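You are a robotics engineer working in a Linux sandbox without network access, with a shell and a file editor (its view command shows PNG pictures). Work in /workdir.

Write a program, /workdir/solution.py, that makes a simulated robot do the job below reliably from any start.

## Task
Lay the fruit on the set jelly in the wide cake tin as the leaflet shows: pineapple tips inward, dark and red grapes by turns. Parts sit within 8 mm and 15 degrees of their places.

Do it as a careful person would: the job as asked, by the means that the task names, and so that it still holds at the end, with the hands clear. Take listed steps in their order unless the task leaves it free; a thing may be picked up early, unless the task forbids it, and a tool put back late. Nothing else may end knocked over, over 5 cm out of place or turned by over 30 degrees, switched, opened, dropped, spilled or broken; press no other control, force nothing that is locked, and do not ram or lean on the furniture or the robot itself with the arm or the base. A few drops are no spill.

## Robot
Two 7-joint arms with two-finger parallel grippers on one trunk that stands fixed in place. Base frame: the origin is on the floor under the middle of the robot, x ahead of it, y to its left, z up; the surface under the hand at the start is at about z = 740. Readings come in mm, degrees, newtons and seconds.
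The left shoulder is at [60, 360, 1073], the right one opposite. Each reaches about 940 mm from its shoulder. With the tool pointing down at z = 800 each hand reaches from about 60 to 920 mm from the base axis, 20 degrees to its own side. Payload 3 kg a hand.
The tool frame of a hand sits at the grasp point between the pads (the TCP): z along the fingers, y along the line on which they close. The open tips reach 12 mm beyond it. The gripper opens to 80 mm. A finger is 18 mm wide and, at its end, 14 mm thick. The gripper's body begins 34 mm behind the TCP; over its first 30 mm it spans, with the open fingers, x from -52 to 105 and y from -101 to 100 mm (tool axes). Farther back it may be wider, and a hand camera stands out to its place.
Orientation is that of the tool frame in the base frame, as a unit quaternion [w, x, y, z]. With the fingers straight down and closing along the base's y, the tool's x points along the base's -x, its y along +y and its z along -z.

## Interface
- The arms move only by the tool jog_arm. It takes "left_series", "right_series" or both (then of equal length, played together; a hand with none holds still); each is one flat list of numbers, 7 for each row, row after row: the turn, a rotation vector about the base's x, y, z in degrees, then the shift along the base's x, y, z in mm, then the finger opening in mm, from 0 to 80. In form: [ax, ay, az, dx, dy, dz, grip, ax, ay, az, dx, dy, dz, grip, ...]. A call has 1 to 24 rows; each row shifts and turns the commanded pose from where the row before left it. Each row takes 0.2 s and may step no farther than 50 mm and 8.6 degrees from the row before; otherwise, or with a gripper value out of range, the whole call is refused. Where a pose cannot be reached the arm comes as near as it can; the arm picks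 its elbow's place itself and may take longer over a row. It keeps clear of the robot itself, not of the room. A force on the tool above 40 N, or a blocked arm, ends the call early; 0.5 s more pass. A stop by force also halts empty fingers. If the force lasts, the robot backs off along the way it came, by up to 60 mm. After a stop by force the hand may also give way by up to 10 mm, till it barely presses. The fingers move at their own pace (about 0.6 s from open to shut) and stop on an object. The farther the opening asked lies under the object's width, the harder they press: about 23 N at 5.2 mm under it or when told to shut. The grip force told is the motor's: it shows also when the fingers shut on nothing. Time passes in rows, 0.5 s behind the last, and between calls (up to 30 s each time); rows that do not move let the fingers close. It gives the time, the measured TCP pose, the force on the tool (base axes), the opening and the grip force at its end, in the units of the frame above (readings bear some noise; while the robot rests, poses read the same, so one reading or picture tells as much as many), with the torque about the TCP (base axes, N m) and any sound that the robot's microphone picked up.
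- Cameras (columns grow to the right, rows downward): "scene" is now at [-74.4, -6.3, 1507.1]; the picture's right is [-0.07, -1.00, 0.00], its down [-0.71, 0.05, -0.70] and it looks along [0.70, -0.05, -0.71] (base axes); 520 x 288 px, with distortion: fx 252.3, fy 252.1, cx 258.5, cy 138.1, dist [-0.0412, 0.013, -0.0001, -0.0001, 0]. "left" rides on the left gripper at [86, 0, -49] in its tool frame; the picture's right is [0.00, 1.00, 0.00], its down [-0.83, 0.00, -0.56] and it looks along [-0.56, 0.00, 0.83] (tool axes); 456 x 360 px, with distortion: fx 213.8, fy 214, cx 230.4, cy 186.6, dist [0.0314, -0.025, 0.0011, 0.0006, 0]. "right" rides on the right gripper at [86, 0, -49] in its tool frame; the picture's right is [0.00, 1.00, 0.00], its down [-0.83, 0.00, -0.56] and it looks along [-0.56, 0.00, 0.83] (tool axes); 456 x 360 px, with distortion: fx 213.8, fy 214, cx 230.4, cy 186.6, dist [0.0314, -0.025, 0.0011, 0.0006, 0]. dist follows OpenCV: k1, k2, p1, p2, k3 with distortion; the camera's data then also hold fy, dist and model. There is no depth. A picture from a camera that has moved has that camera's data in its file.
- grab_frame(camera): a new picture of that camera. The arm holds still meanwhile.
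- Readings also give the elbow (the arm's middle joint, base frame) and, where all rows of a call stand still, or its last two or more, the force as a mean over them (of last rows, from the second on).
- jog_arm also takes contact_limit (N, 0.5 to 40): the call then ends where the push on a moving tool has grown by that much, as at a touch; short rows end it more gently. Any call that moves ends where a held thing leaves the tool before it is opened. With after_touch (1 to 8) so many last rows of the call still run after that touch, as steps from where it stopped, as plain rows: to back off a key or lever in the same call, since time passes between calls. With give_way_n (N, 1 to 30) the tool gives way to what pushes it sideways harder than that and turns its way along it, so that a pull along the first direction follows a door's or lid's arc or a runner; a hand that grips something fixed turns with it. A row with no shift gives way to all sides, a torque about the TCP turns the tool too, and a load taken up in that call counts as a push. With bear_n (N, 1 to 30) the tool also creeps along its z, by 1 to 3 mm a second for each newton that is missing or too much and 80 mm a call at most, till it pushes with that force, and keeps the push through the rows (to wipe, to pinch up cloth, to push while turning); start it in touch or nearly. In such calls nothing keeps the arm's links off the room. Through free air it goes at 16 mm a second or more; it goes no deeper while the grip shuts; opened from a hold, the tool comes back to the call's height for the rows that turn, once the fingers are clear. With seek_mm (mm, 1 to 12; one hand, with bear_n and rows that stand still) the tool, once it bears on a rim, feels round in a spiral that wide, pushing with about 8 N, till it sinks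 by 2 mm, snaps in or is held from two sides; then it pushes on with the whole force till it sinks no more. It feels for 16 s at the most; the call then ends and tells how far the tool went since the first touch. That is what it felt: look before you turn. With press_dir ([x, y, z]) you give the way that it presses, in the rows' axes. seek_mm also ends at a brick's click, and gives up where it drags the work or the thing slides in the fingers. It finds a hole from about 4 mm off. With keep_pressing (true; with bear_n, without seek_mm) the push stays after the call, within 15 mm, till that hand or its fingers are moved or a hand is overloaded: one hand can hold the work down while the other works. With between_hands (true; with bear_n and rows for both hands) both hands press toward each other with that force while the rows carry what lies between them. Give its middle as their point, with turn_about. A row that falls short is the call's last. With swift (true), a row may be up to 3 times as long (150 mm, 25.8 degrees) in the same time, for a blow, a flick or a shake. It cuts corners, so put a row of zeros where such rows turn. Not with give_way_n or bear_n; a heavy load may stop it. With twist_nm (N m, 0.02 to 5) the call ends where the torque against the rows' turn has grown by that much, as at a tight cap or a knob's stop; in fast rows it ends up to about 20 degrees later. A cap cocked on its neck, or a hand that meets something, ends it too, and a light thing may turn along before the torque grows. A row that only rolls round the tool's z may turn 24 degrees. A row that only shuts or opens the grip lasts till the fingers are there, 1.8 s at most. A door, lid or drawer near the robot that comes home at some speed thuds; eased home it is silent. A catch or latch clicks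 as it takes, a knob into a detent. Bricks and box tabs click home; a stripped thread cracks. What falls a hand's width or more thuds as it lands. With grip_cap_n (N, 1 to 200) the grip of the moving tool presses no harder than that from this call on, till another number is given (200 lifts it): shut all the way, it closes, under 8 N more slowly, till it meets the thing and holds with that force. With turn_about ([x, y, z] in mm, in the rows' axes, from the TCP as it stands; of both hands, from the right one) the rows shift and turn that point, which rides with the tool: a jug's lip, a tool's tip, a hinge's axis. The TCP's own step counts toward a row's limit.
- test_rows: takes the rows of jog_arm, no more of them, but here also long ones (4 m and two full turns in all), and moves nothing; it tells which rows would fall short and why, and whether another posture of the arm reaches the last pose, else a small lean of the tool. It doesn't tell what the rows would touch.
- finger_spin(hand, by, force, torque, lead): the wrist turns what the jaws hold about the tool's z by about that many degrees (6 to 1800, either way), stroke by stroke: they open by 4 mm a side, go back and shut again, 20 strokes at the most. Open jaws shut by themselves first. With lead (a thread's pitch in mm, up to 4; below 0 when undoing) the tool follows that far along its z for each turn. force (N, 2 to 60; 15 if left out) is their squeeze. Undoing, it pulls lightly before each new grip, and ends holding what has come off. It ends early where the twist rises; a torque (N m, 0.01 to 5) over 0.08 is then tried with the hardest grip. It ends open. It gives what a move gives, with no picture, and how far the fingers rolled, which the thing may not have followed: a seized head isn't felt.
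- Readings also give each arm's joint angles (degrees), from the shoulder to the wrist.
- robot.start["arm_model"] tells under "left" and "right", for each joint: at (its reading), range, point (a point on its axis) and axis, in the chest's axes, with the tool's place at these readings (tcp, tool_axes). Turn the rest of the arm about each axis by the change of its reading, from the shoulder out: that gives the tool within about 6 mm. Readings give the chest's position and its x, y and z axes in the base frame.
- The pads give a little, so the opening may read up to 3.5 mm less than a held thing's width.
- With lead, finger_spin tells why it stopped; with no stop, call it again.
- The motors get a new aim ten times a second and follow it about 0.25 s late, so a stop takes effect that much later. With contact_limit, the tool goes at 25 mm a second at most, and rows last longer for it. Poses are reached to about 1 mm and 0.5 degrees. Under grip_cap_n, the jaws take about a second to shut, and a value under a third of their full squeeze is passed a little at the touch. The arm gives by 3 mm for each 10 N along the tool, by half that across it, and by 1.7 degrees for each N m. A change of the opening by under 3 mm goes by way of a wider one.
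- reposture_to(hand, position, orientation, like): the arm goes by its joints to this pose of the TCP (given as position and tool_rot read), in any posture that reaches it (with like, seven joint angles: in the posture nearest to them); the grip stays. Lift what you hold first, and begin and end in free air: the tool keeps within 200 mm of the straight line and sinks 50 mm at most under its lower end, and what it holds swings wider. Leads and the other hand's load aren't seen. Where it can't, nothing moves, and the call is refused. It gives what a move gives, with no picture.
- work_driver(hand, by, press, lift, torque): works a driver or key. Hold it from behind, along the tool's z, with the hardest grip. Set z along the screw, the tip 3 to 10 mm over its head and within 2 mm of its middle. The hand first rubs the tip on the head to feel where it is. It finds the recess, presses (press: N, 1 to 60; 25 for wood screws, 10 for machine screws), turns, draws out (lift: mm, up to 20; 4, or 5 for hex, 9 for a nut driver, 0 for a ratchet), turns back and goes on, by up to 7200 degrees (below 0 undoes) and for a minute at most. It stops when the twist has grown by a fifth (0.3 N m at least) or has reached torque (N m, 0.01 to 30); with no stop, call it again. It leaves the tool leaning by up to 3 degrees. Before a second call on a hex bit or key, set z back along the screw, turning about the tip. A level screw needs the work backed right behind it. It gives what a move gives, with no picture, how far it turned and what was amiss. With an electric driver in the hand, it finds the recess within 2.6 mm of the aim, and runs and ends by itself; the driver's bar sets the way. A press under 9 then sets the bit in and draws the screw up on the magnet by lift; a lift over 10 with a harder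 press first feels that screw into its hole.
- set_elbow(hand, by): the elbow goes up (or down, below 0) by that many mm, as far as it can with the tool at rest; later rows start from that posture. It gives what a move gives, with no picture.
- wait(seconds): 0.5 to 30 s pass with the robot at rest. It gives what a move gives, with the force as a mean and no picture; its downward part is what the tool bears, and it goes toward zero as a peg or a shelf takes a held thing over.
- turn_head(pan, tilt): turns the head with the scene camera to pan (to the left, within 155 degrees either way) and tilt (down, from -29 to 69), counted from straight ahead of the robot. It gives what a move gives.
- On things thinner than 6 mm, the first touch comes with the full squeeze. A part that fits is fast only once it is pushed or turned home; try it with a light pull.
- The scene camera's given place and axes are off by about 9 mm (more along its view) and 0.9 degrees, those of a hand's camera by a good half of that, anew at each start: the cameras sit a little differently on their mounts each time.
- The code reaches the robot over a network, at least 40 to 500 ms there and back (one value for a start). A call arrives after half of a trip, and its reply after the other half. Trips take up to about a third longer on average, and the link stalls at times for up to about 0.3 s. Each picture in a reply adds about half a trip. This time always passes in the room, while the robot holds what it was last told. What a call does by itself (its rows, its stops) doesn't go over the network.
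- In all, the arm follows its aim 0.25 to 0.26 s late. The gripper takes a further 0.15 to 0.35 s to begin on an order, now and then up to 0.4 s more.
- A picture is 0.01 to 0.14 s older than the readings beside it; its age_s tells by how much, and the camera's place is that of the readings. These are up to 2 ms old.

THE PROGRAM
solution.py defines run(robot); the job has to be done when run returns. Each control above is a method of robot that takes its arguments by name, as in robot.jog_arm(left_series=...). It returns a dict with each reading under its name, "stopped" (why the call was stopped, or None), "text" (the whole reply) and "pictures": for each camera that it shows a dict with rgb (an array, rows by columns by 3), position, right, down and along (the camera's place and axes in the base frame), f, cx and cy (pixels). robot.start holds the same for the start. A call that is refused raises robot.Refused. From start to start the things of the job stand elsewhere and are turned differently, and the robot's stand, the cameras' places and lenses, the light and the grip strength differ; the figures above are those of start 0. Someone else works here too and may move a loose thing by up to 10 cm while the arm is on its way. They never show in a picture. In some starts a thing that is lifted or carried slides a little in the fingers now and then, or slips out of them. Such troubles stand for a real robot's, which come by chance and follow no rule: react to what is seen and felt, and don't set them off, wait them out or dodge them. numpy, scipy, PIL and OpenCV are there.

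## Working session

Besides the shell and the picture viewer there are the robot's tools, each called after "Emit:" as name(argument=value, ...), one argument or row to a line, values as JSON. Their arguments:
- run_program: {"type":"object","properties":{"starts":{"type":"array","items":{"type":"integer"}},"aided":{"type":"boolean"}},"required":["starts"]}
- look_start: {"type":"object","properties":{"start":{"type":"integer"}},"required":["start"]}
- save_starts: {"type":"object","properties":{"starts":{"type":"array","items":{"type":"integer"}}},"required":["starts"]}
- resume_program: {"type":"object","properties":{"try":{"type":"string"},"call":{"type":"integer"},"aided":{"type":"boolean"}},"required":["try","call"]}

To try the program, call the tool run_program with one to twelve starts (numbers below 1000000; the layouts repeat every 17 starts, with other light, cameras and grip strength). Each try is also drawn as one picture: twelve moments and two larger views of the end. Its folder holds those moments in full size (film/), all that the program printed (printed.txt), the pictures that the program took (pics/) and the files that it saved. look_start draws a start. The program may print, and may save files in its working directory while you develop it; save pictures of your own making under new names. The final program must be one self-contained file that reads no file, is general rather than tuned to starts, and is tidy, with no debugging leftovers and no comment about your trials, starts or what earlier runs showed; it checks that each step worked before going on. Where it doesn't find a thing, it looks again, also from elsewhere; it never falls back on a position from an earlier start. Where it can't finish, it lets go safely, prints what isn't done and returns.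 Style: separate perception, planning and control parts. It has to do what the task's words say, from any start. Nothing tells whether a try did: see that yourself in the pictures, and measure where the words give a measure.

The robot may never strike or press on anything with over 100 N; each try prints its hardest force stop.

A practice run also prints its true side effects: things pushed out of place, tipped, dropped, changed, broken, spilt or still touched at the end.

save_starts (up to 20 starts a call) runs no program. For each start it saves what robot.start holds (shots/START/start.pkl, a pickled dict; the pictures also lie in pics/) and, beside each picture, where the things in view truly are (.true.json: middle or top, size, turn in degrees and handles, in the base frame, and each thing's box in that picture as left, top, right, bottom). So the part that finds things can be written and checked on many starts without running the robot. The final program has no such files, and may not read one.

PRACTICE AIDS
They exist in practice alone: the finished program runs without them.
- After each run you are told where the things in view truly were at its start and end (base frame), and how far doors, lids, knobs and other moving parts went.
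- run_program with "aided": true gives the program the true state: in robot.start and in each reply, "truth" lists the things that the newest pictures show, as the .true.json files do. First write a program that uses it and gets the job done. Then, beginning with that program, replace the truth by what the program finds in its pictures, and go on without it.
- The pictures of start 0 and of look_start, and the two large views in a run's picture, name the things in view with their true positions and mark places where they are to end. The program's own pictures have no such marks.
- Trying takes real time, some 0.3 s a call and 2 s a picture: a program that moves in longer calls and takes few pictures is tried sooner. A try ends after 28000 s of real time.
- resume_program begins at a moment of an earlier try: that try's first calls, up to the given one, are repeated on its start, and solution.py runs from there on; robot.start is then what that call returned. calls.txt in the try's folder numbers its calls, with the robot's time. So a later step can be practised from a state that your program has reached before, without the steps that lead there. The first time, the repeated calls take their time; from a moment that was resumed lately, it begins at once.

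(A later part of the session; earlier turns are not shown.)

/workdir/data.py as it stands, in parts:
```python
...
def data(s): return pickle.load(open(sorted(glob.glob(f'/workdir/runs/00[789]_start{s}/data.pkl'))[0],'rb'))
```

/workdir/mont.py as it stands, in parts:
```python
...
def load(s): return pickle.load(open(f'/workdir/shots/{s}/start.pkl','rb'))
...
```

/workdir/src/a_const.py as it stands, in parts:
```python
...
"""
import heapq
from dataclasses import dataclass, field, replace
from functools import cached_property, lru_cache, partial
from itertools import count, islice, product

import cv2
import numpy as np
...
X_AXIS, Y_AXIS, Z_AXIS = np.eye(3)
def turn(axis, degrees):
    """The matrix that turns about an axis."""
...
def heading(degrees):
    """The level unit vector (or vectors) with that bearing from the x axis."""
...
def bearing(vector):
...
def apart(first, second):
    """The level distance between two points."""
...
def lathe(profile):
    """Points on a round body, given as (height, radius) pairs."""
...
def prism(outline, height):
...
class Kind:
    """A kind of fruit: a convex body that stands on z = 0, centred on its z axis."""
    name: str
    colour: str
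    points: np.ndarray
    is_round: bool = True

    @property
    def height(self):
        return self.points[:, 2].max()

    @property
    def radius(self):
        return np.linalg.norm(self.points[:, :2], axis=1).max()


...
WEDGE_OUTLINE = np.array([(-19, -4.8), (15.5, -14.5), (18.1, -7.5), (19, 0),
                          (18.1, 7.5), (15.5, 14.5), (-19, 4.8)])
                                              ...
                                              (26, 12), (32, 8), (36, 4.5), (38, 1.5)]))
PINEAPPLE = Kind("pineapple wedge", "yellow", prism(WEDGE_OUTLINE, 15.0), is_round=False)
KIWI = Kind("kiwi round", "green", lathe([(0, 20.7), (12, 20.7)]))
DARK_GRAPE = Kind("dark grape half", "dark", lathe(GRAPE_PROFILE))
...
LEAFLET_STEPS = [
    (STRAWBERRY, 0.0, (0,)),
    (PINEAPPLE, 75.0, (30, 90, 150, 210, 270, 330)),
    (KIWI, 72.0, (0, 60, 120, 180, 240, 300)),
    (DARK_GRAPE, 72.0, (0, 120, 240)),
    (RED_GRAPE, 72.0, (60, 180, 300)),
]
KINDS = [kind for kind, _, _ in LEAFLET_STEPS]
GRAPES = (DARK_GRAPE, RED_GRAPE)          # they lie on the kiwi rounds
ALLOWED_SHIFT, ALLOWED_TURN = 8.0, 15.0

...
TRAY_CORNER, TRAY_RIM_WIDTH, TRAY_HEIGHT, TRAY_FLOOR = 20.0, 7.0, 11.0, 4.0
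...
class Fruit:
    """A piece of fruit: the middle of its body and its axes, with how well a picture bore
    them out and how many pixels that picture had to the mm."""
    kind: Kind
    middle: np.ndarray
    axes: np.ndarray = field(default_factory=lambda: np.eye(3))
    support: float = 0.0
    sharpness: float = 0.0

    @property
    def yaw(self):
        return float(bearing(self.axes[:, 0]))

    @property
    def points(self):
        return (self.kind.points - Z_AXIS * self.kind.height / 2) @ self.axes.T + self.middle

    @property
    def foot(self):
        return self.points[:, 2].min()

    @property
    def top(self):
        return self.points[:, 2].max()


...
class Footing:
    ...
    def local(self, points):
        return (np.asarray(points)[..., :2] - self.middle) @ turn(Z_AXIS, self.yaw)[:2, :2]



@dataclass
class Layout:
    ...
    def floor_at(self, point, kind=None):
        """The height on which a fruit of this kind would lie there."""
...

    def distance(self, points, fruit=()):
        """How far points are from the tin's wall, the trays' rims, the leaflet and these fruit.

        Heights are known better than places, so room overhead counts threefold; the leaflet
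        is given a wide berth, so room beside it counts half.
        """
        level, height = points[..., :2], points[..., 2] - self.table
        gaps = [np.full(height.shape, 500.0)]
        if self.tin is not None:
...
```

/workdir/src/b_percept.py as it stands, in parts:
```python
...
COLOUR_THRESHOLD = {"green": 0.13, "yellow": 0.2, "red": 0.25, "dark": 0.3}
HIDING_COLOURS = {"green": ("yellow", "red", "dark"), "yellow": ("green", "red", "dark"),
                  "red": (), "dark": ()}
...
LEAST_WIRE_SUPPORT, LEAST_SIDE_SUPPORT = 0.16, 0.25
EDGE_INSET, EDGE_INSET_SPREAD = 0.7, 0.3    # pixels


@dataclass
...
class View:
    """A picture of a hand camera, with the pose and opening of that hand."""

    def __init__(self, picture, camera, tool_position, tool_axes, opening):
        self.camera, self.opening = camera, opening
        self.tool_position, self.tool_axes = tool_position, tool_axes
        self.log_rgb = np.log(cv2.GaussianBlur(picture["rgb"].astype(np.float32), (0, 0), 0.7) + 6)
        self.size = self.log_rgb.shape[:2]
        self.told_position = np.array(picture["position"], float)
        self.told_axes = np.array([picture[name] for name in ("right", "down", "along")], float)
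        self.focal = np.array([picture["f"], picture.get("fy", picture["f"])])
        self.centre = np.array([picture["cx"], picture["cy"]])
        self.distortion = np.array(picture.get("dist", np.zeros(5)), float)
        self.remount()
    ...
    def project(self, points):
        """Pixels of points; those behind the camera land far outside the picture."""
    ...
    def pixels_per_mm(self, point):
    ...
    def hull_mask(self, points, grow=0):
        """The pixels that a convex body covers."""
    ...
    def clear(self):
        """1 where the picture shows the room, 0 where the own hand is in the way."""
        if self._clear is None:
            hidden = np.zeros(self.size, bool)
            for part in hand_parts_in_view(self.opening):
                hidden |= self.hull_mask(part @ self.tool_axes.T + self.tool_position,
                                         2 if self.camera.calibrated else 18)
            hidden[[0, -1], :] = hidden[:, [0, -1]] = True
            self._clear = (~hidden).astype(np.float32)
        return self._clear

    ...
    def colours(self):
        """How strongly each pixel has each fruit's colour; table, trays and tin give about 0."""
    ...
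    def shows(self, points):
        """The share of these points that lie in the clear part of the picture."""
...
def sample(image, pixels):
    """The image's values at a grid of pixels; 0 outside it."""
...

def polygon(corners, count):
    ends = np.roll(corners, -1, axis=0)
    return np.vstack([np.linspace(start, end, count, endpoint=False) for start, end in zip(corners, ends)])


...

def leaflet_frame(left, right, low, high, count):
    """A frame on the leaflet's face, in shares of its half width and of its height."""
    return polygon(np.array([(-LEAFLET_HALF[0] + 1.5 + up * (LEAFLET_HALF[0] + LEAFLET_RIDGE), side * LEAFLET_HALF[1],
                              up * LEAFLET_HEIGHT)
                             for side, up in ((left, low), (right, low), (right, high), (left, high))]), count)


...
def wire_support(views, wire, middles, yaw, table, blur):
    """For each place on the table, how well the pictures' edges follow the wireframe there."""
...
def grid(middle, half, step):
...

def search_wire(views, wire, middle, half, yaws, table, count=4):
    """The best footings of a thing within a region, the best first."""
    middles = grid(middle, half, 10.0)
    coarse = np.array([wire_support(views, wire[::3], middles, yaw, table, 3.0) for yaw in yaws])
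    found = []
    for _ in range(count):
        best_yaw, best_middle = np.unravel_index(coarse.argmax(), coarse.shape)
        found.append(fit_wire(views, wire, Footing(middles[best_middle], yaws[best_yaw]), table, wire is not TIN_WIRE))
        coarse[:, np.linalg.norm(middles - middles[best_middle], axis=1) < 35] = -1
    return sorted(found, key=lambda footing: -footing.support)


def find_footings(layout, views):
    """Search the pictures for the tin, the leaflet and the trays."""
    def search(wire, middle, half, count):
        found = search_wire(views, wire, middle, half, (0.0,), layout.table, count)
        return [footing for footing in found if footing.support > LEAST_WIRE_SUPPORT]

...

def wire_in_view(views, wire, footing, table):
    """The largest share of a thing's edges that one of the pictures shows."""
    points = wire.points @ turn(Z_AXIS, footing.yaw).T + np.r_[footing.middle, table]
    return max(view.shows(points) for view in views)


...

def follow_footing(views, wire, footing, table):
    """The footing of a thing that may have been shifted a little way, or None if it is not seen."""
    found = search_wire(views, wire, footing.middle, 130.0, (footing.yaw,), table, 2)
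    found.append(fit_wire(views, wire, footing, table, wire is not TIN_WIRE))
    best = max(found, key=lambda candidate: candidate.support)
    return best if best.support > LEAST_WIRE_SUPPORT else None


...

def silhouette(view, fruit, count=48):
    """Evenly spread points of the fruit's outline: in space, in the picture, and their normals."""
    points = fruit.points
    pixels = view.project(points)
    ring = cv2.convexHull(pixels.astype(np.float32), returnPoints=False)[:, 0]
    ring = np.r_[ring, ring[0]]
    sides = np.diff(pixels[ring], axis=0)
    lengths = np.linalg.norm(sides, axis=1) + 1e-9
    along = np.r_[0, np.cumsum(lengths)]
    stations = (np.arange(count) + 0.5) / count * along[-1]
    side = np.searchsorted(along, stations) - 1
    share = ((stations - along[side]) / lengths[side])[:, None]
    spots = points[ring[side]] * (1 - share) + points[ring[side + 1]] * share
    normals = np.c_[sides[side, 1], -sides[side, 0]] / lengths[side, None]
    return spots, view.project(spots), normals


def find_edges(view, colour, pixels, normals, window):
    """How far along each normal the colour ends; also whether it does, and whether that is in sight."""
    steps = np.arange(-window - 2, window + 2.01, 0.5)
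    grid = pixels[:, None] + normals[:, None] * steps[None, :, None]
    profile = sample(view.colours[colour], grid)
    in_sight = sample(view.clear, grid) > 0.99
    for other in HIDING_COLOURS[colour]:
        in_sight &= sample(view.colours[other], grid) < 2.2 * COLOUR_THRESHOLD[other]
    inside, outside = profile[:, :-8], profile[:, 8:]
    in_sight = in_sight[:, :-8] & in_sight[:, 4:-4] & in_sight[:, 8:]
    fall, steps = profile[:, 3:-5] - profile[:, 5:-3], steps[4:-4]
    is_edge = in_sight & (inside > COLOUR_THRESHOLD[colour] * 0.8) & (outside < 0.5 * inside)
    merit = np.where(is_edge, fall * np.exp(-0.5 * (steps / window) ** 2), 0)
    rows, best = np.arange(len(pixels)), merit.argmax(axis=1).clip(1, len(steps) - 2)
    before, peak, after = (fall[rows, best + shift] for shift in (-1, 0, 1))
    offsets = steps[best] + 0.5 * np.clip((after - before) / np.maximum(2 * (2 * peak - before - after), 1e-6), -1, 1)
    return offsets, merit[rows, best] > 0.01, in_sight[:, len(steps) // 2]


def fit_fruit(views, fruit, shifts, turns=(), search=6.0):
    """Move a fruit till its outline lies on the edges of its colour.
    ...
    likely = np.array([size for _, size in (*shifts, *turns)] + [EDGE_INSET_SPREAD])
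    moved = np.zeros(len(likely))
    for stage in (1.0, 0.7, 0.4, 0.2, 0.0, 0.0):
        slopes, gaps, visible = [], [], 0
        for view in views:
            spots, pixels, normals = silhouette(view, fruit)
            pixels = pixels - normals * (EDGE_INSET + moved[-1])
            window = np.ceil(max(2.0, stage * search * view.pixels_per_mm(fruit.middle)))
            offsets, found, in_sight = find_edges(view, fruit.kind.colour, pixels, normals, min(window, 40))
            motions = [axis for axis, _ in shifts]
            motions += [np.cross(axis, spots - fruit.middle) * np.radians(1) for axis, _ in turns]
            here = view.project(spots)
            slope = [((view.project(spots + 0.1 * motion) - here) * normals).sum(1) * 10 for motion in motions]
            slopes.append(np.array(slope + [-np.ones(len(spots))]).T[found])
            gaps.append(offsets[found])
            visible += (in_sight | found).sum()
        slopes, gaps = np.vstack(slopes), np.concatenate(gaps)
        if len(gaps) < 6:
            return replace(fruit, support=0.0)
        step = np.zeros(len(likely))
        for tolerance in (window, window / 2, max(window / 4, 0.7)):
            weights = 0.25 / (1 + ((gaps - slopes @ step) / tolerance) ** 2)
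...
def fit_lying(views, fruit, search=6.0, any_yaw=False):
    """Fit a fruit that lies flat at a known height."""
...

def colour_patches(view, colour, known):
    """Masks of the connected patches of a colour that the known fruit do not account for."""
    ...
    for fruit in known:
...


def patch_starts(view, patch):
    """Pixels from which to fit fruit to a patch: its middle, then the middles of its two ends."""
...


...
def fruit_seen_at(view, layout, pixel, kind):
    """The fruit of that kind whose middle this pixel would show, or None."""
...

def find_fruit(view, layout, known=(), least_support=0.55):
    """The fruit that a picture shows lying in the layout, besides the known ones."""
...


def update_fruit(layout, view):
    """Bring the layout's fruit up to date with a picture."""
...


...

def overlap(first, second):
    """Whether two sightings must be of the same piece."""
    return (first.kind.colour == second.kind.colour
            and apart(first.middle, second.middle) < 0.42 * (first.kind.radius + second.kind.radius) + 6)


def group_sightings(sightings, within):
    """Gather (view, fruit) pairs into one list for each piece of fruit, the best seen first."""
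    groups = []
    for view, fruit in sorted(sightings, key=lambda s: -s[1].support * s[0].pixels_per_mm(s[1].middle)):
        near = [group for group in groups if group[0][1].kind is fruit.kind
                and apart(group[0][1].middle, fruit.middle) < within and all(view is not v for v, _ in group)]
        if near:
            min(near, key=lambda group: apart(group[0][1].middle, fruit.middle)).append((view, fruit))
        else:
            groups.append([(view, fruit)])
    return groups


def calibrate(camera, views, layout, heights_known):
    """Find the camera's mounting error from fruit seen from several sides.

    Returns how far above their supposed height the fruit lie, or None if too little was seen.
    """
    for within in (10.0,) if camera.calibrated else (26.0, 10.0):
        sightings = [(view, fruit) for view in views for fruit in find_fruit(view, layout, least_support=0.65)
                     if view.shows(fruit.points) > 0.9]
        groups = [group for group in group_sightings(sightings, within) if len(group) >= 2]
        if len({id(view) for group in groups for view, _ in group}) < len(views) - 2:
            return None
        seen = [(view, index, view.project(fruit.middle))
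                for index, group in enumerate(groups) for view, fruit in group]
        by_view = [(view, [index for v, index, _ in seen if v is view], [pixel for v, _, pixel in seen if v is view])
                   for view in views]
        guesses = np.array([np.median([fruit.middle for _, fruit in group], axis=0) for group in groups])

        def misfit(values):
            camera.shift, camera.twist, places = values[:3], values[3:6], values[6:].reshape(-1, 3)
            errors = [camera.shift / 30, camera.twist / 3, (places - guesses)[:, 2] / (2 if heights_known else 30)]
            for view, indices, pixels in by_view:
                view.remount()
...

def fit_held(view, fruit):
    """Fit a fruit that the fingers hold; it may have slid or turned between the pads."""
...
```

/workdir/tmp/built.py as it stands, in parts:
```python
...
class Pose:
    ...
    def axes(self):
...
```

View /workdir/tmp/a.png

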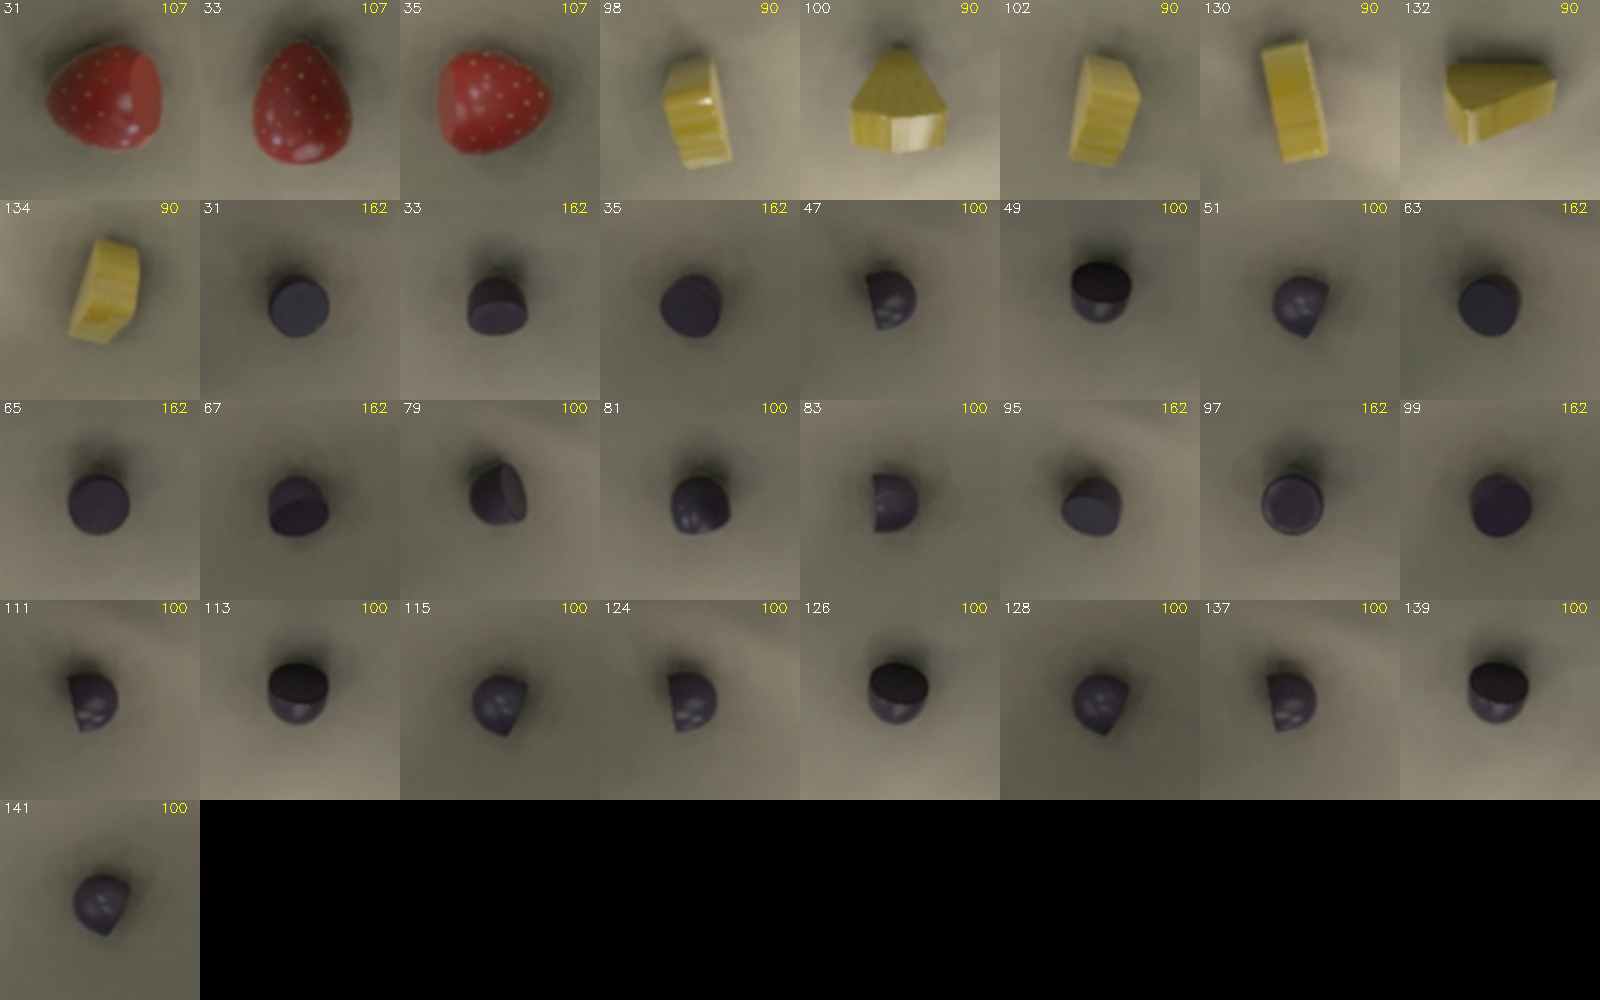

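```bash
cd /workdir; cat data.py; OMP_NUM_THREADS=1 python3 - <<'E'
from data import data
for s in range(17):
    d=data(s); seen={}
    for p in [d]+d['log']:
        for t in p.get('truth') or []:
            if t['name'][:4] not in ('pine','kiwi','dark','red ','hull'): seen[(t['name'],round(t['centre'][1]/50))]=(t['centre'][:2],t['yaw'])
    print(s,[(k[0][:9],v) for k,v in seen.items()])
E
```

```text
import pickle,glob
def data(s): return pickle.load(open(sorted(glob.glob(f'/workdir/runs/00[789]_start{s}/data.pkl'))[0],'rb'))
0 [('wide cake', ([576.0, 110.0], -7.0))]
1 [('wide cake', ([635.0, 150.0], -90.0)), ('steel fru', ([660.0, -115.0], -90.0)), ('steel fru', ([660.0, 415.0], -90.0)), ('cake leaf', ([921.0, 138.0], -89.0))]
2 [('wide cake', ([652.0, 103.0], -87.0)), ('steel fru', ([660.0, 365.0], -90.0)), ('cake leaf', ([919.0, 111.0], -92.0)), ('steel fru', ([660.0, -165.0], -90.0))]
3 [('wide cake', ([650.0, 310.0], -92.0)), ('cake leaf', ([927.0, 300.0], -89.0)), ('steel fru', ([660.0, 35.0], -90.0)), ('steel fru', ([660.0, 565.0], -90.0))]
4 [('wide cake', ([640.0, 160.0], -94.0)), ('steel fru', ([660.0, -115.0], -90.0)), ('steel fru', ([660.0, 415.0], -90.0)), ('cake leaf', ([922.0, 170.0], -89.0))]
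5 [('wide cake', ([664.0, 205.0], -87.0))]
6 [('wide cake', ([604.0, 57.0], -90.0)), ('steel fru', ([660.0, 315.0], -90.0)), ('cake leaf', ([915.0, 51.0], -90.0)), ('steel fru', ([660.0, -215.0], -90.0))]
7 [('wide cake', ([641.0, 58.0], -92.0)), ('steel fru', ([660.0, 315.0], -90.0)), ('cake leaf', ([910.0, 50.0], -90.0)), ('steel fru', ([660.0, -215.0], -90.0))]
8 [('wide cake', ([659.0, 84.0], -90.0)), ('steel fru', ([660.0, 365.0], -90.0)), ('cake leaf', ([919.0, 113.0], -89.0)), ('steel fru', ([660.0, -165.0], -90.0))]
9 [('wide cake', ([625.0, 88.0], -90.0)), ('steel fru', ([660.0, -165.0], -90.0)), ('steel fru', ([660.0, 365.0], -90.0)), ('cake leaf', ([910.0, 100.0], -90.0))]
10 [('wide cake', ([647.0, 191.0], -92.0)), ('steel fru', ([660.0, 465.0], -90.0)), ('cake leaf', ([910.0, 200.0], -90.0)), ('steel fru', ([660.0, -65.0], -90.0))]
11 [('wide cake', ([650.0, 101.0], 93.0)), ('steel fru', ([660.0, -165.0], -90.0)), ('steel fru', ([660.0, 365.0], -90.0)), ('cake leaf', ([925.0, 113.0], -89.0))]
12 [('wide cake', ([655.0, 194.0], -93.0)), ('cake leaf', ([916.0, 217.0], -90.0)), ('steel fru', ([660.0, 465.0], -90.0)), ('steel fru', ([660.0, -65.0], -90.0))]
13 [('wide cake', ([698.0, 196.0], -85.0)), ('steel fru', ([710.0, -65.0], -90.0)), ('steel fru', ([710.0, 465.0], -90.0)), ('cake leaf', ([977.0, 193.0], -90.0))]
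14 [('wide cake', ([600.0, 153.0], -89.0)), ('steel fru', ([660.0, 415.0], -90.0)), ('steel fru', ([660.0, -115.0], -90.0)), ('cake leaf', ([923.0, 114.0], -88.0))]
15 [('wide cake', ([660.0, 210.0], -89.0)), ('steel fru', ([660.0, -65.0], -90.0)), ('steel fru', ([660.0, 465.0], -90.0)), ('cake leaf', ([922.0, 171.0], -92.0))]
16 [('wide cake', ([628.0, 147.0], -90.0)), ('steel fru', ([660.0, 415.0], -90.0)), ('cake leaf', ([923.0, 173.0], -92.0)), ('steel fru', ([660.0, -115.0], -90.0))]
```

Emit:
look_start(
  start=21,
)

```text
time: 0.0
left_position: [620.2, 162.3, 982.8]
left_tool_rot: [0.0, 0.0, 1.0, 0.0]
left_force: [-1.1, 0.3, 0.8]
left_wrist_torque: [-0.01, 0.03, -0.01]
left_gripper_width: 79.9
left_grasp_force: 0.0
left_joint angles: [15.1, 13.4, 4.6, 114.7, -1.3, 51.9, 20.4]
left_elbow: [204.3, 315.7, 1363.8]
right_position: [602.4, -320.9, 1081.3]
right_tool_rot: [0.0, 0.0, 1.0, 0.0]
right_force: [0.0, 0.3, -0.3]
right_wrist_torque: [-0.01, 0.01, 0.03]
right_gripper_width: 80.0
right_grasp_force: 0.0
right_joint angles: [2.9, -1.1, 1.2, 118.3, 0.0, 62.8, 4.1]
right_elbow: [135.1, -353.3, 1391.0]
chest position: [-0.1, 0.0, 1072.9]
chest axes: [[1.0, 0.0004, 0.0], [-0.0004, 1.0, 0.0], [0.0, 0.0, 1.0]]
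head pan, tilt: [12.4, 48.6]
pictures: runs/019_start21/pics/000_scene.png, runs/019_start21/pics/000_right.png, runs/019_start21/pics/000_left.png
```

View /workdir/runs/019_start21/pics/000_scene.png

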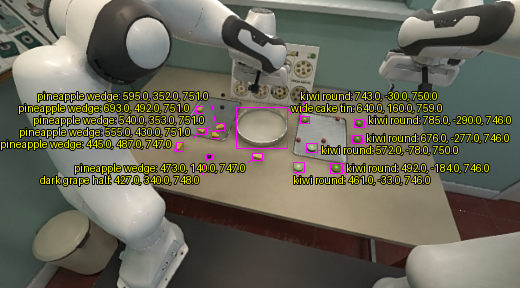

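```bash
cd /workdir; cp -r src keep/src_before_rework; python3 - <<'E'
import re
p='src/a_const.py'; s=open(p).read()
s=s.replace('''import heapq
from dataclasses import dataclass, field, replace
from functools import cached_property, lru_cache, partial
from itertools import count, islice, product
''','''import heapq
from contextlib import suppress
from dataclasses import dataclass, field, replace
from functools import cached_property, lru_cache, partial
from itertools import chain, count, islice, product
''')
s=s.replace('''    """A kind of fruit: a convex body that stands on z = 0, centred on its z axis."""
    name: str
    colour: str
    points: np.ndarray
    is_round: bool = True
''','''    """A kind of fruit: a convex body that stands on z = 0, centred on its z axis.
    A slice is the same either way up."""
    name: str
    colour: str
    points: np.ndarray
    is_round: bool = True
    is_slice: bool = False
''')
s=s.replace('''prism(WEDGE_OUTLINE, 15.0), is_round=False)''','''prism(WEDGE_OUTLINE, 15.0), is_round=False, is_slice=True)''')
s=s.replace('''lathe([(0, 20.7), (12, 20.7)]))''','''lathe([(0, 20.7), (12, 20.7)]), is_slice=True)''')
s=s.replace('''KINDS = [kind for kind, _, _ in LEAFLET_STEPS]
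''','''KINDS = [kind for kind, _, _ in LEAFLET_STEPS]
NEEDED = {kind: len(bearings) for kind, _, bearings in LEAFLET_STEPS}
''')
s=s.replace('''    """A piece of fruit: the middle of its body and its axes, with how well a picture bore
    them out and how many pixels that picture had to the mm."""''','''    """A piece of fruit: the middle of its body and its axes, with how well the pictures bore
    them out, how many pixels they had to the mm, and whether they were from several sides."""''')
s=s.replace('''    sharpness: float = 0.0

    @property
    def yaw(self):
        return float(bearing(self.axes[:, 0]))
''','''    sharpness: float = 0.0
    is_studied: bool = False

    @property
    def yaw(self):
        return float(bearing(self.axes[:, 0]))

    @property
    def tilt(self):
        return float(np.degrees(np.arccos(np.clip(self.axes[2, 2], -1, 1))))
''')
s=s.replace('''[:2, :2]



@dataclass''','''[:2, :2]


@dataclass''')
s=s.replace('''    def distance(self, points, fruit=()):''','''    def lies_flat(self, fruit):
        return fruit.tilt < 1 and abs(fruit.foot - self.floor_at(fruit.middle, fruit.kind)) < TRAY_FLOOR + 1

    def lacks(self, kind):
        return sum(fruit.kind is kind for fruit in self.fruit) < NEEDED[kind]

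    def besides(self, fruit):
        return [other for other in self.fruit if other is not fruit]

    def distance(self, points, fruit=()):''')
open(p,'w').write(s)

p='src/b_percept.py'; s=open(p).read()
s=s.replace('''EDGE_INSET, EDGE_INSET_SPREAD = 0.7, 0.3    # pixels
''','''EDGE_INSET, EDGE_INSET_SPREAD = 0.7, 0.3    # pixels
FAINT_FIT, FAIR_FIT, GOOD_FIT, SURE_FIT = 0.3, 0.45, 0.55, 0.75     # shares of an outline that are borne out
''')
s=s.replace('''    """A picture of a hand camera, with the pose and opening of that hand."""

    def __init__(self, picture, camera, tool_position, tool_axes, opening):
        self.camera, self.opening = camera, opening
''','''    """A picture of a hand camera, with the pose and opening of that hand and a load to overlook."""

    def __init__(self, picture, camera, tool_position, tool_axes, opening, load=None):
        self.camera, self.opening, self.load = camera, opening, load
''')
s=s.replace('''            hidden[[0, -1], :] = hidden''','''            if self.load is not None:
                hidden |= self.hull_mask(self.load.points @ self.tool_axes.T + self.tool_position, 14)
            hidden[[0, -1], :] = hidden''')
a=s.index('def wire_in_view'); b=s.index('def follow_footing')
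s=s[:a]+'''def has_moved(views, wire, footing, table):
    """Whether the pictures show the place of a thing, but not the thing within about 3 mm of it."""
    points = wire.points @ turn(Z_AXIS, footing.yaw).T + np.r_[footing.middle, table]
    if max((view.shows(points) for view in views), default=0.0) < 0.3:
        return False
    middles = grid(footing.middle, 12.01, 1.0)
    support = wire_support(views, wire, middles, footing.yaw, table, 0.7)
    close = np.linalg.norm(middles - footing.middle, axis=1) < 3.1
    return bool(support[close].max() < max(LEAST_WIRE_SUPPORT, 0.85 * support.max()))


'''+s[b:]
s=s.replace('''def polygon(corners, count):''','''def polygon(corners, per_side):''').replace('np.linspace(start, end, count, endpoint=False)','np.linspace(start, end, per_side, endpoint=False)')
s=s.replace('def leaflet_frame(left, right, low, high, count):','def leaflet_frame(left, right, low, high, per_side):').replace('(left, high))]), count)','(left, high))]), per_side)')
s=s.replace('yaws, table, count=4):','yaws, table, number):').replace('''    for _ in range(count):
        best_yaw''','''    for _ in range(number):
        best_yaw''').replace('''def search(wire, middle, half, count):
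        found = search_wire(views, wire, middle, half, (0.0,), layout.table, count)''','''def search(wire, middle, half, number):
        found = search_wire(views, wire, middle, half, (0.0,), layout.table, number)''')
s=s.replace('def silhouette(view, fruit, count=48):','def silhouette(view, fruit, number=48):').replace('(np.arange(count) + 0.5) / count *','(np.arange(number) + 0.5) / number *')
s=s.replace('''    grid = pixels[:, None] + normals[:, None] * steps[None, :, None]
    profile = sample(view.colours[colour], grid)
    in_sight = sample(view.clear, grid) > 0.99
    for other in HIDING_COLOURS[colour]:
        in_sight &= sample(view.colours[other], grid) < 2.2 * COLOUR_THRESHOLD[other]
    inside, outside = profile[:, :-8], profile[:, 8:]
    in_sight = in_sight[:, :-8] & in_sight[:, 4:-4] & in_sight[:, 8:]''','''    probes = pixels[:, None] + normals[:, None] * steps[None, :, None]
    profile = sample(view.colours[colour], probes)
    unhidden = sample(view.clear, probes) > 0.99
    for other in HIDING_COLOURS[colour]:
        unhidden &= sample(view.colours[other], probes) < 2.2 * COLOUR_THRESHOLD[other]
    inside, outside = profile[:, :-8], profile[:, 8:]
    unhidden = unhidden[:, :-8] & unhidden[:, 4:-4] & unhidden[:, 8:]''').replace('is_edge = in_sight &','is_edge = unhidden &').replace('> 0.01, in_sight[:, len','> 0.01, unhidden[:, len').replace('offsets, found, in_sight = find','offsets, found, unhidden = find').replace('(in_sight | found).sum()','(unhidden | found).sum()')
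a=s.index('def colour_patches'); b=s.index('def patch_starts')
s=s[:a]+'''def unexplained(view, colour, known):
    """The pixels of a colour that the known fruit do not account for."""
    mask = (view.colours[colour] > COLOUR_THRESHOLD[colour]) & (view.clear > 0)
    for fruit in known:
        if fruit.kind.colour == colour and view.shows(fruit.points) > 0:
            mask &= ~view.hull_mask(fruit.points, grow=2)
    return mask


def colour_patches(view, colour, known):
    """Masks of the connected patches among those pixels."""
    number, labels, stats, _ = cv2.connectedComponentsWithStats(unexplained(view, colour, known).astype(np.uint8))
    return [labels == label for label in range(1, number) if stats[label, cv2.CC_STAT_AREA] >= 10]


'''+s[b:]
s=s.replace('def find_fruit(view, layout, known=(), least_support=0.55):','def find_fruit(view, layout, known=(), least_support=GOOD_FIT):')
a=s.index('def update_fruit'); b=s.index('def group_sightings')
s=s[:a]+'''def overlap(first, second):
    """Whether two sightings must be of the same piece."""
    return (first.kind.colour == second.kind.colour
            and apart(first.middle, second.middle) < 0.42 * (first.kind.radius + second.kind.radius) + 6
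            and min(first.top, second.top) - max(first.foot, second.foot) > 6)


def confirm(view, layout, fruit):
    """Whether a picture shows a piece lying about where it is supposed to; a sharp one corrects its place."""
    if not layout.lies_flat(fruit) or view.shows(fruit.points) < 0.6 or not in_sight(view, layout, fruit.middle):
        return False
    fit = fit_lying([view], fruit, search=5.0)
    shift = apart(fit.middle, fruit.middle)
    if fit.support < GOOD_FIT or shift > 10:
        return False
    if fit.sharpness > (0.5 if shift > 4 else 1.0) * fruit.sharpness:
        fruit.middle, fruit.axes, fruit.support, fruit.sharpness = fit.middle, fit.axes, fit.support, fit.sharpness
    return True


def gather_fruit(layout, view):
    """Add what a picture shows to the layout's fruit."""
    for fruit in layout.fruit:
        confirm(view, layout, fruit)
    layout.fruit += [fruit for fruit in find_fruit(view, layout, layout.fruit) if view.shows(fruit.points) > 0.85]


def leads(view, layout, kind):
    """Spots at which a picture shows about as much unexplained colour as a piece of that kind has."""
    for patch in colour_patches(view, kind.colour, layout.fruit):
        guess = fruit_seen_at(view, layout, patch_starts(view, patch)[0], kind)
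        if guess is not None and 0.2 < patch.sum() / max(view.hull_mask(guess.points).sum(), 1) < 4:
            yield guess.middle


def measure_slide(view, fruit):
    """How far a piece that is held on the jelly has slid along the pads, as a level vector."""
    along = np.cross(view.tool_axes[:, 1], Z_AXIS)
    fit = fit_fruit([view], fruit, [(along / np.linalg.norm(along), 6.0)], search=7.0)
    return (fit.middle - fruit.middle) * (fit.support > FAIR_FIT)


# ---- Fruit in any posture, from several sides -----------------------------------

def postures(kind):
    """Axes that are spread over all the ways in which a piece can lie."""
    rings = ((0, 1), (35, 6), (80, 8)) + (() if kind.is_slice else ((120, 8), (160, 4)))
    return [turn(np.r_[heading(side), 0], tilt) @ turn(Z_AXIS, spin)
            for tilt, number in rings for side in np.arange(number) * 360 / number
            for spin in ((0,) if kind.is_round else range(0, 360, 60))]


def laid_flat(layout, fruit):
    """The piece as it would lie flat at its place."""
    height = layout.floor_at(fruit.middle, fruit.kind) + fruit.kind.height / 2
    return Fruit(fruit.kind, np.r_[fruit.middle[:2], height], turn(Z_AXIS, fruit.yaw))


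def fit_posture(views, layout, guess):
    """The pose near a guess that fits the pictures best: lying flat, unless another is clearly better."""
    kind, search = guess.kind, 0.5 * guess.kind.radius
    lying = fit_lying(views, laid_flat(layout, guess), search, any_yaw=True)
    shifts, turns = [(axis, 15.0) for axis in np.eye(3)], [(axis, 40.0) for axis in np.eye(3)]
    fits = [fit_fruit(views, Fruit(kind, guess.middle, axes), shifts, turns, search) for axes in postures(kind)]
    fits = [fit_fruit(views, fit, shifts, turns, 3.0) for fit in sorted(fits, key=lambda fit: -fit.support)[:4]]
    best = max((fit for fit in fits if fit.foot > layout.floor_at(fit.middle) - 4),
               key=lambda fit: fit.support, default=lying)
    if best.support < lying.support + 0.08:
        return lying
    if kind.is_slice and best.tilt > 90:
        best.axes = best.axes * (1, -1, -1)
    flat = laid_flat(layout, best)
    if best.tilt < 8 and abs(best.middle[2] - flat.middle[2]) < 3:
        return fit_lying(views, flat, 3.0)
    best.middle = best.middle + Z_AXIS * max(0.0, layout.floor_at(best.middle) - best.foot)
    return best


def densest_spot(views, layout, colour, centre, radius, passed):
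    """The point round a centre at which the pictures agree most on unexplained colour, or None."""
    levels = grid(centre[:2], radius, 3.0)
    levels = levels[np.linalg.norm(levels - centre[:2], axis=1) < radius]
    points = np.stack([np.c_[levels, np.full(len(levels), layout.table + z)] for z in range(6, 72, 4)])
    votes, seen = np.zeros((2, *points.shape[:2]))
    for view in views:
        mask = unexplained(view, colour, layout.fruit).astype(np.float32)
        pixels = view.project(points)
        votes += sample(cv2.GaussianBlur(mask, (0, 0), 4 * view.pixels_per_mm(centre)), pixels)
        seen += sample(view.clear, pixels)
    density = votes / np.maximum(seen, 2)
    for spot in passed:
        density[np.linalg.norm(points - spot, axis=-1) < 14] = 0
    if density.max() < 0.4:
        return None
    peak = points[np.unravel_index(density.argmax(), density.shape)]
    return points[(density > 0.9 * density.max()) & (np.linalg.norm(points - peak, axis=-1) < 16)].mean(axis=0)


def review(layout, views, centre, radius):
    """Settle, from pictures taken from several sides, which pieces lie round a point and how."""
    def views_of(fruit):
        return [view for view in views if view.shows(fruit.points) > 0.5]

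    def admit(fit, least_support):
        if fit.support > least_support and not any(overlap(fit, other) for other in layout.fruit):
            layout.fruit.append(replace(fit, is_studied=True))

    known = [fruit for fruit in layout.fruit if apart(fruit.middle, centre) < radius and len(views_of(fruit)) > 1]
    layout.fruit = [fruit for fruit in layout.fruit if fruit not in known]
    for fruit in sorted(known, key=lambda fruit: fruit.foot):
        fit = fit_lying(views_of(fruit), laid_flat(layout, fruit), search=5.0)
        if fruit.tilt > 1 or fit.support < SURE_FIT or np.linalg.norm(fit.middle - fruit.middle) > 3:
            fit = fit_posture(views_of(fruit), layout, fruit)
        admit(fit, FAINT_FIT if np.linalg.norm(fit.middle - fruit.middle) < 4 else GOOD_FIT)
    for colour in COLOUR_THRESHOLD:
        passed = []
        while len(passed) < 10 and (spot := densest_spot(views, layout, colour, centre, radius, passed)) is not None:
            passed.append(spot)
            guesses = [Fruit(kind, spot) for kind in KINDS if kind.colour == colour]
            fits = [fit_posture(views_of(guess), layout, guess) for guess in guesses if len(views_of(guess)) > 1]
            for fit in sorted(fits, key=lambda fit: -fit.support):
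                admit(fit, FAIR_FIT if layout.lacks(fit.kind) else SURE_FIT)


# ---- The cameras' mounting --------------------------------------------------------

'''+s[b:]
a=s.index('def fit_held'); s=s[:a].rstrip('\n')+'\n\n\n'
open(p,'w').write(s)
E
grep -n "^def \|^class " src/b_percept.py | wc -l; cat t_cal.py | head -40; cat t_survey.py; cat t_plan.py
```

```text
41
from tlib import *
import time,pickle
from show import sheet
class Lay:
    def __init__(s,D):
        s.tr=[np.array(t['centre'][:2]) for t in D['truth'] if t['name'].startswith('steel')]
        s.lf=([np.array(t['centre'][:2]) for t in D['truth'] if t['name'].startswith('cake')]+[np.array([915,190.])])[0]
    def floor(s,p): return 744. if any((abs(p[:2]-c)<[140,115]).all() for c in s.tr) else 740.
    def fruit_seen_at(s,v,px,kind):
        p=v.on_level(px,742+kind.height/2)[0]
        if S.apart(p,v.position)>700: return None
        if s.lf is not None and p[0]>s.lf[0]-96 and abs(p[1]-s.lf[1])<230+max(0,p[0]-s.lf[0]+96): return None
        return S.Fruit(kind,v.on_level(px,s.floor(p)+kind.height/2)[0])
    def settle(s,v,f): return f
out={}
for s in map(int,sys.argv[1:]):
    D=data(s); lay=Lay(D); T=[t for t in D['truth'] if t['name'][:4] in KN]
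    for h in('left','right'):
        t0=time.time(); cam=S.Camera(); V=[mkview(p,cam) for p in D['log'] if p['cam']==h and p['tag'] in('survey','calib')]
        cam.table_colour=S.measure_table_colour(V[:4])
        r=S.calibrate(cam,V,lay); out[s,h]=cam
        if len(sys.argv)==2 and h=='left': sheet([draw(v,S.find_fruit(v,lay,least_support=0.3)) for v in V],3)
        if r is None: print(s,h,'FAIL'); continue
        E=[]
        for f in r[0]:
            c=[t for t in T if KN[t['name'][:4]] is f.kind and S.apart(t['centre'],f.middle)<12]
            if c: E.append(f.middle-[*c[0]['centre'][:2],c[0]['foot_top_z'][0]+f.kind.height/2])
        print(s,h[0],cam.shift.round(1),cam.twist.round(2),'res %.2f'%r[1],len(r[0]),len(E),'mean',np.mean(E,0).round(1),'sd',np.std(E,0).round(1),'t%.0f'%(time.time()-t0))
for k,c in out.items(): pickle.dump(vars(c),open(f'tmp/cam_{k[0]}_{k[1]}.pkl','wb'))
from tlib import *
import time
from show import sheet
for s in map(int,sys.argv[1:]):
    t0=time.time(); D=data(s); C={h:S.Camera() for h in('left','right')}; T=[t for t in D['truth'] if t['name'][:4] in KN]
    V={h:[mkview(p,C[h]) for p in D['log'] if p['cam']==h and p['tag'] in('survey','calib')] for h in C}
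    for h in C: C[h].table_colour=S.measure_table_colour(V[h][:4])
    L=S.Layout(); S.find_footings(L,V['left'][:4]+V['right'][:4])
    r=[S.calibrate(C[h],V[h],L,False) for h in C]
    L.table+=np.mean(r)
    r2=[S.calibrate(C[h],V[h],L,True) for h in C]
    A=V['left']+V['right']
    S.find_footings(L,A)
    for v in A: S.update_fruit(L,v)
    E=[];extra=[]
    for f in L.fruit:
        c=[t for t in T if KN[t['name'][:4]] is f.kind and S.apart(t['centre'],f.middle)<12]
        if c: E.append([S.apart(c[0]['centre'],f.middle),abs(f.foot-c[0]['foot_top_z'][0]),0 if f.kind.is_round else abs(S.wrap(f.yaw-c[0]['yaw']))])
        else: extra.append((f.kind.name[:3],*f.middle[:2].round().astype(int).tolist(),round(f.support,2)))
    tin=[np.array(t['centre'][:2]) for t in D['truth'] if t['name'][:4]=='wide'][0]
    tv=[mkview(p,C['left']) for p in D['log'] if p['tag']=='tin']
    print(s,np.round(r,1),'table %.1f'%L.table,len(L.trays),[sum(f.kind is k for f in L.fruit) for k in S.KINDS],'maxerr',np.max(E,0).round(1),'tin',(L.tin.middle-tin).round(1),*[(S.follow_footing([v],S.TIN_WIRE,L.tin,L.table).middle-tin).round(1) for v in tv[:1]],extra,'t%.0f'%(time.time()-t0),flush=True)
    pickle.dump(dict(table=L.table,tin=vars(L.tin),leaflet=vars(L.leaflet),trays=[vars(t) for t in L.trays],fruit=[(S.KINDS.index(f.kind),f.middle,f.axes) for f in L.fruit]),open(f'tmp/lay{s}.pkl','wb'))
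    for h in C: pickle.dump(vars(C[h]),open(f'tmp/cam_{s}_{h}.pkl','wb'))
    if len(sys.argv)==2: sheet([draw(v,[f for f in L.fruit if v.shows(f.points)>.5]) for v in V['left'][:4]+V['right'][:4]],4)
from tlib import *
import time
def lay(s):
    d=pickle.load(open(f'tmp/lay{s}.pkl','rb'))
    return S.Layout(d['table'],S.Footing(**d['tin']),S.Footing(**d['leaflet']),[S.Footing(**t) for t in d['trays'][:2]],[S.Fruit(S.KINDS[k],m,a) for k,m,a in d['fruit']])
class FA:
    def __init__(s,side): s.side=side; s.pose=S.PARKED[side]
    def can_follow(s,p): return True
def desc(L,g):
    gap=g.pose.position[2]-g.fruit.foot; p=g.pose
    r=S.room(L,[p],S.hand_points(S.width_in_grip(g.held),g.opening),[f for f in L.fruit if f is not g.fruit]); sl=S.arm_slack(g.side,p)
    return g.fruit.kind.name[0]+g.side[0].upper()+('*' if g.for_stopover else '')+(f'/{p.lean:.0f}' if p.lean else '')+(f'b{p.bank:.0f}' if p.bank else '')+(f'o{g.opening:.0f}' if g.opening in(60,80) else '')+(f'^{gap:.0f}' if gap>15 and not p.lean else '')+(f'[{r:.1f},{sl:.0f}]' if r<3 or sl<8 else '')
if __name__=='__main__':
  for s in map(int,sys.argv[1:]):
    j=S.Job.__new__(S.Job); j.layout=L=lay(s); j.arms={h:FA(h) for h in S.SIDES}; j.active='left'; j.stopovers_in_a_row=0; j.planner=S.Planner(L,j.arms)
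    out=[]; t0=time.time(); tm=0
    for n in range(50):
        step=j.first_open_step(0)
        if step is None: break
        pl,pc=S.sort_out(L,step,.5); t1=time.time(); m=j.choose_move(pl,pc); tm=max(tm,time.time()-t1)
        if m is None: out.append(f'STUCK {S.KINDS[step].name} {[f.middle.round() for f in pc]}'); break
        g,r=m; out.append(desc(L,g))
        if g.side!=j.active: j.arms[j.active].pose=S.PARKED[j.active]
        j.active=g.side; j.arms[g.side].pose=S.hover(L,r.pose); j.stopovers_in_a_row=(j.stopovers_in_a_row+1)*g.for_stopover
        f=r.pose.to_base(g.held); L.fruit.remove(g.fruit); L.fruit.append(S.Fruit(f.kind,np.r_[f.middle[:2],r.place.foot[2]+f.kind.height/2],S.turn(S.Z_AXIS,f.yaw)))
    print(s,len(out),' '.join(out),'t%.0f max%.0f'%(time.time()-t0,tm),flush=True)
```

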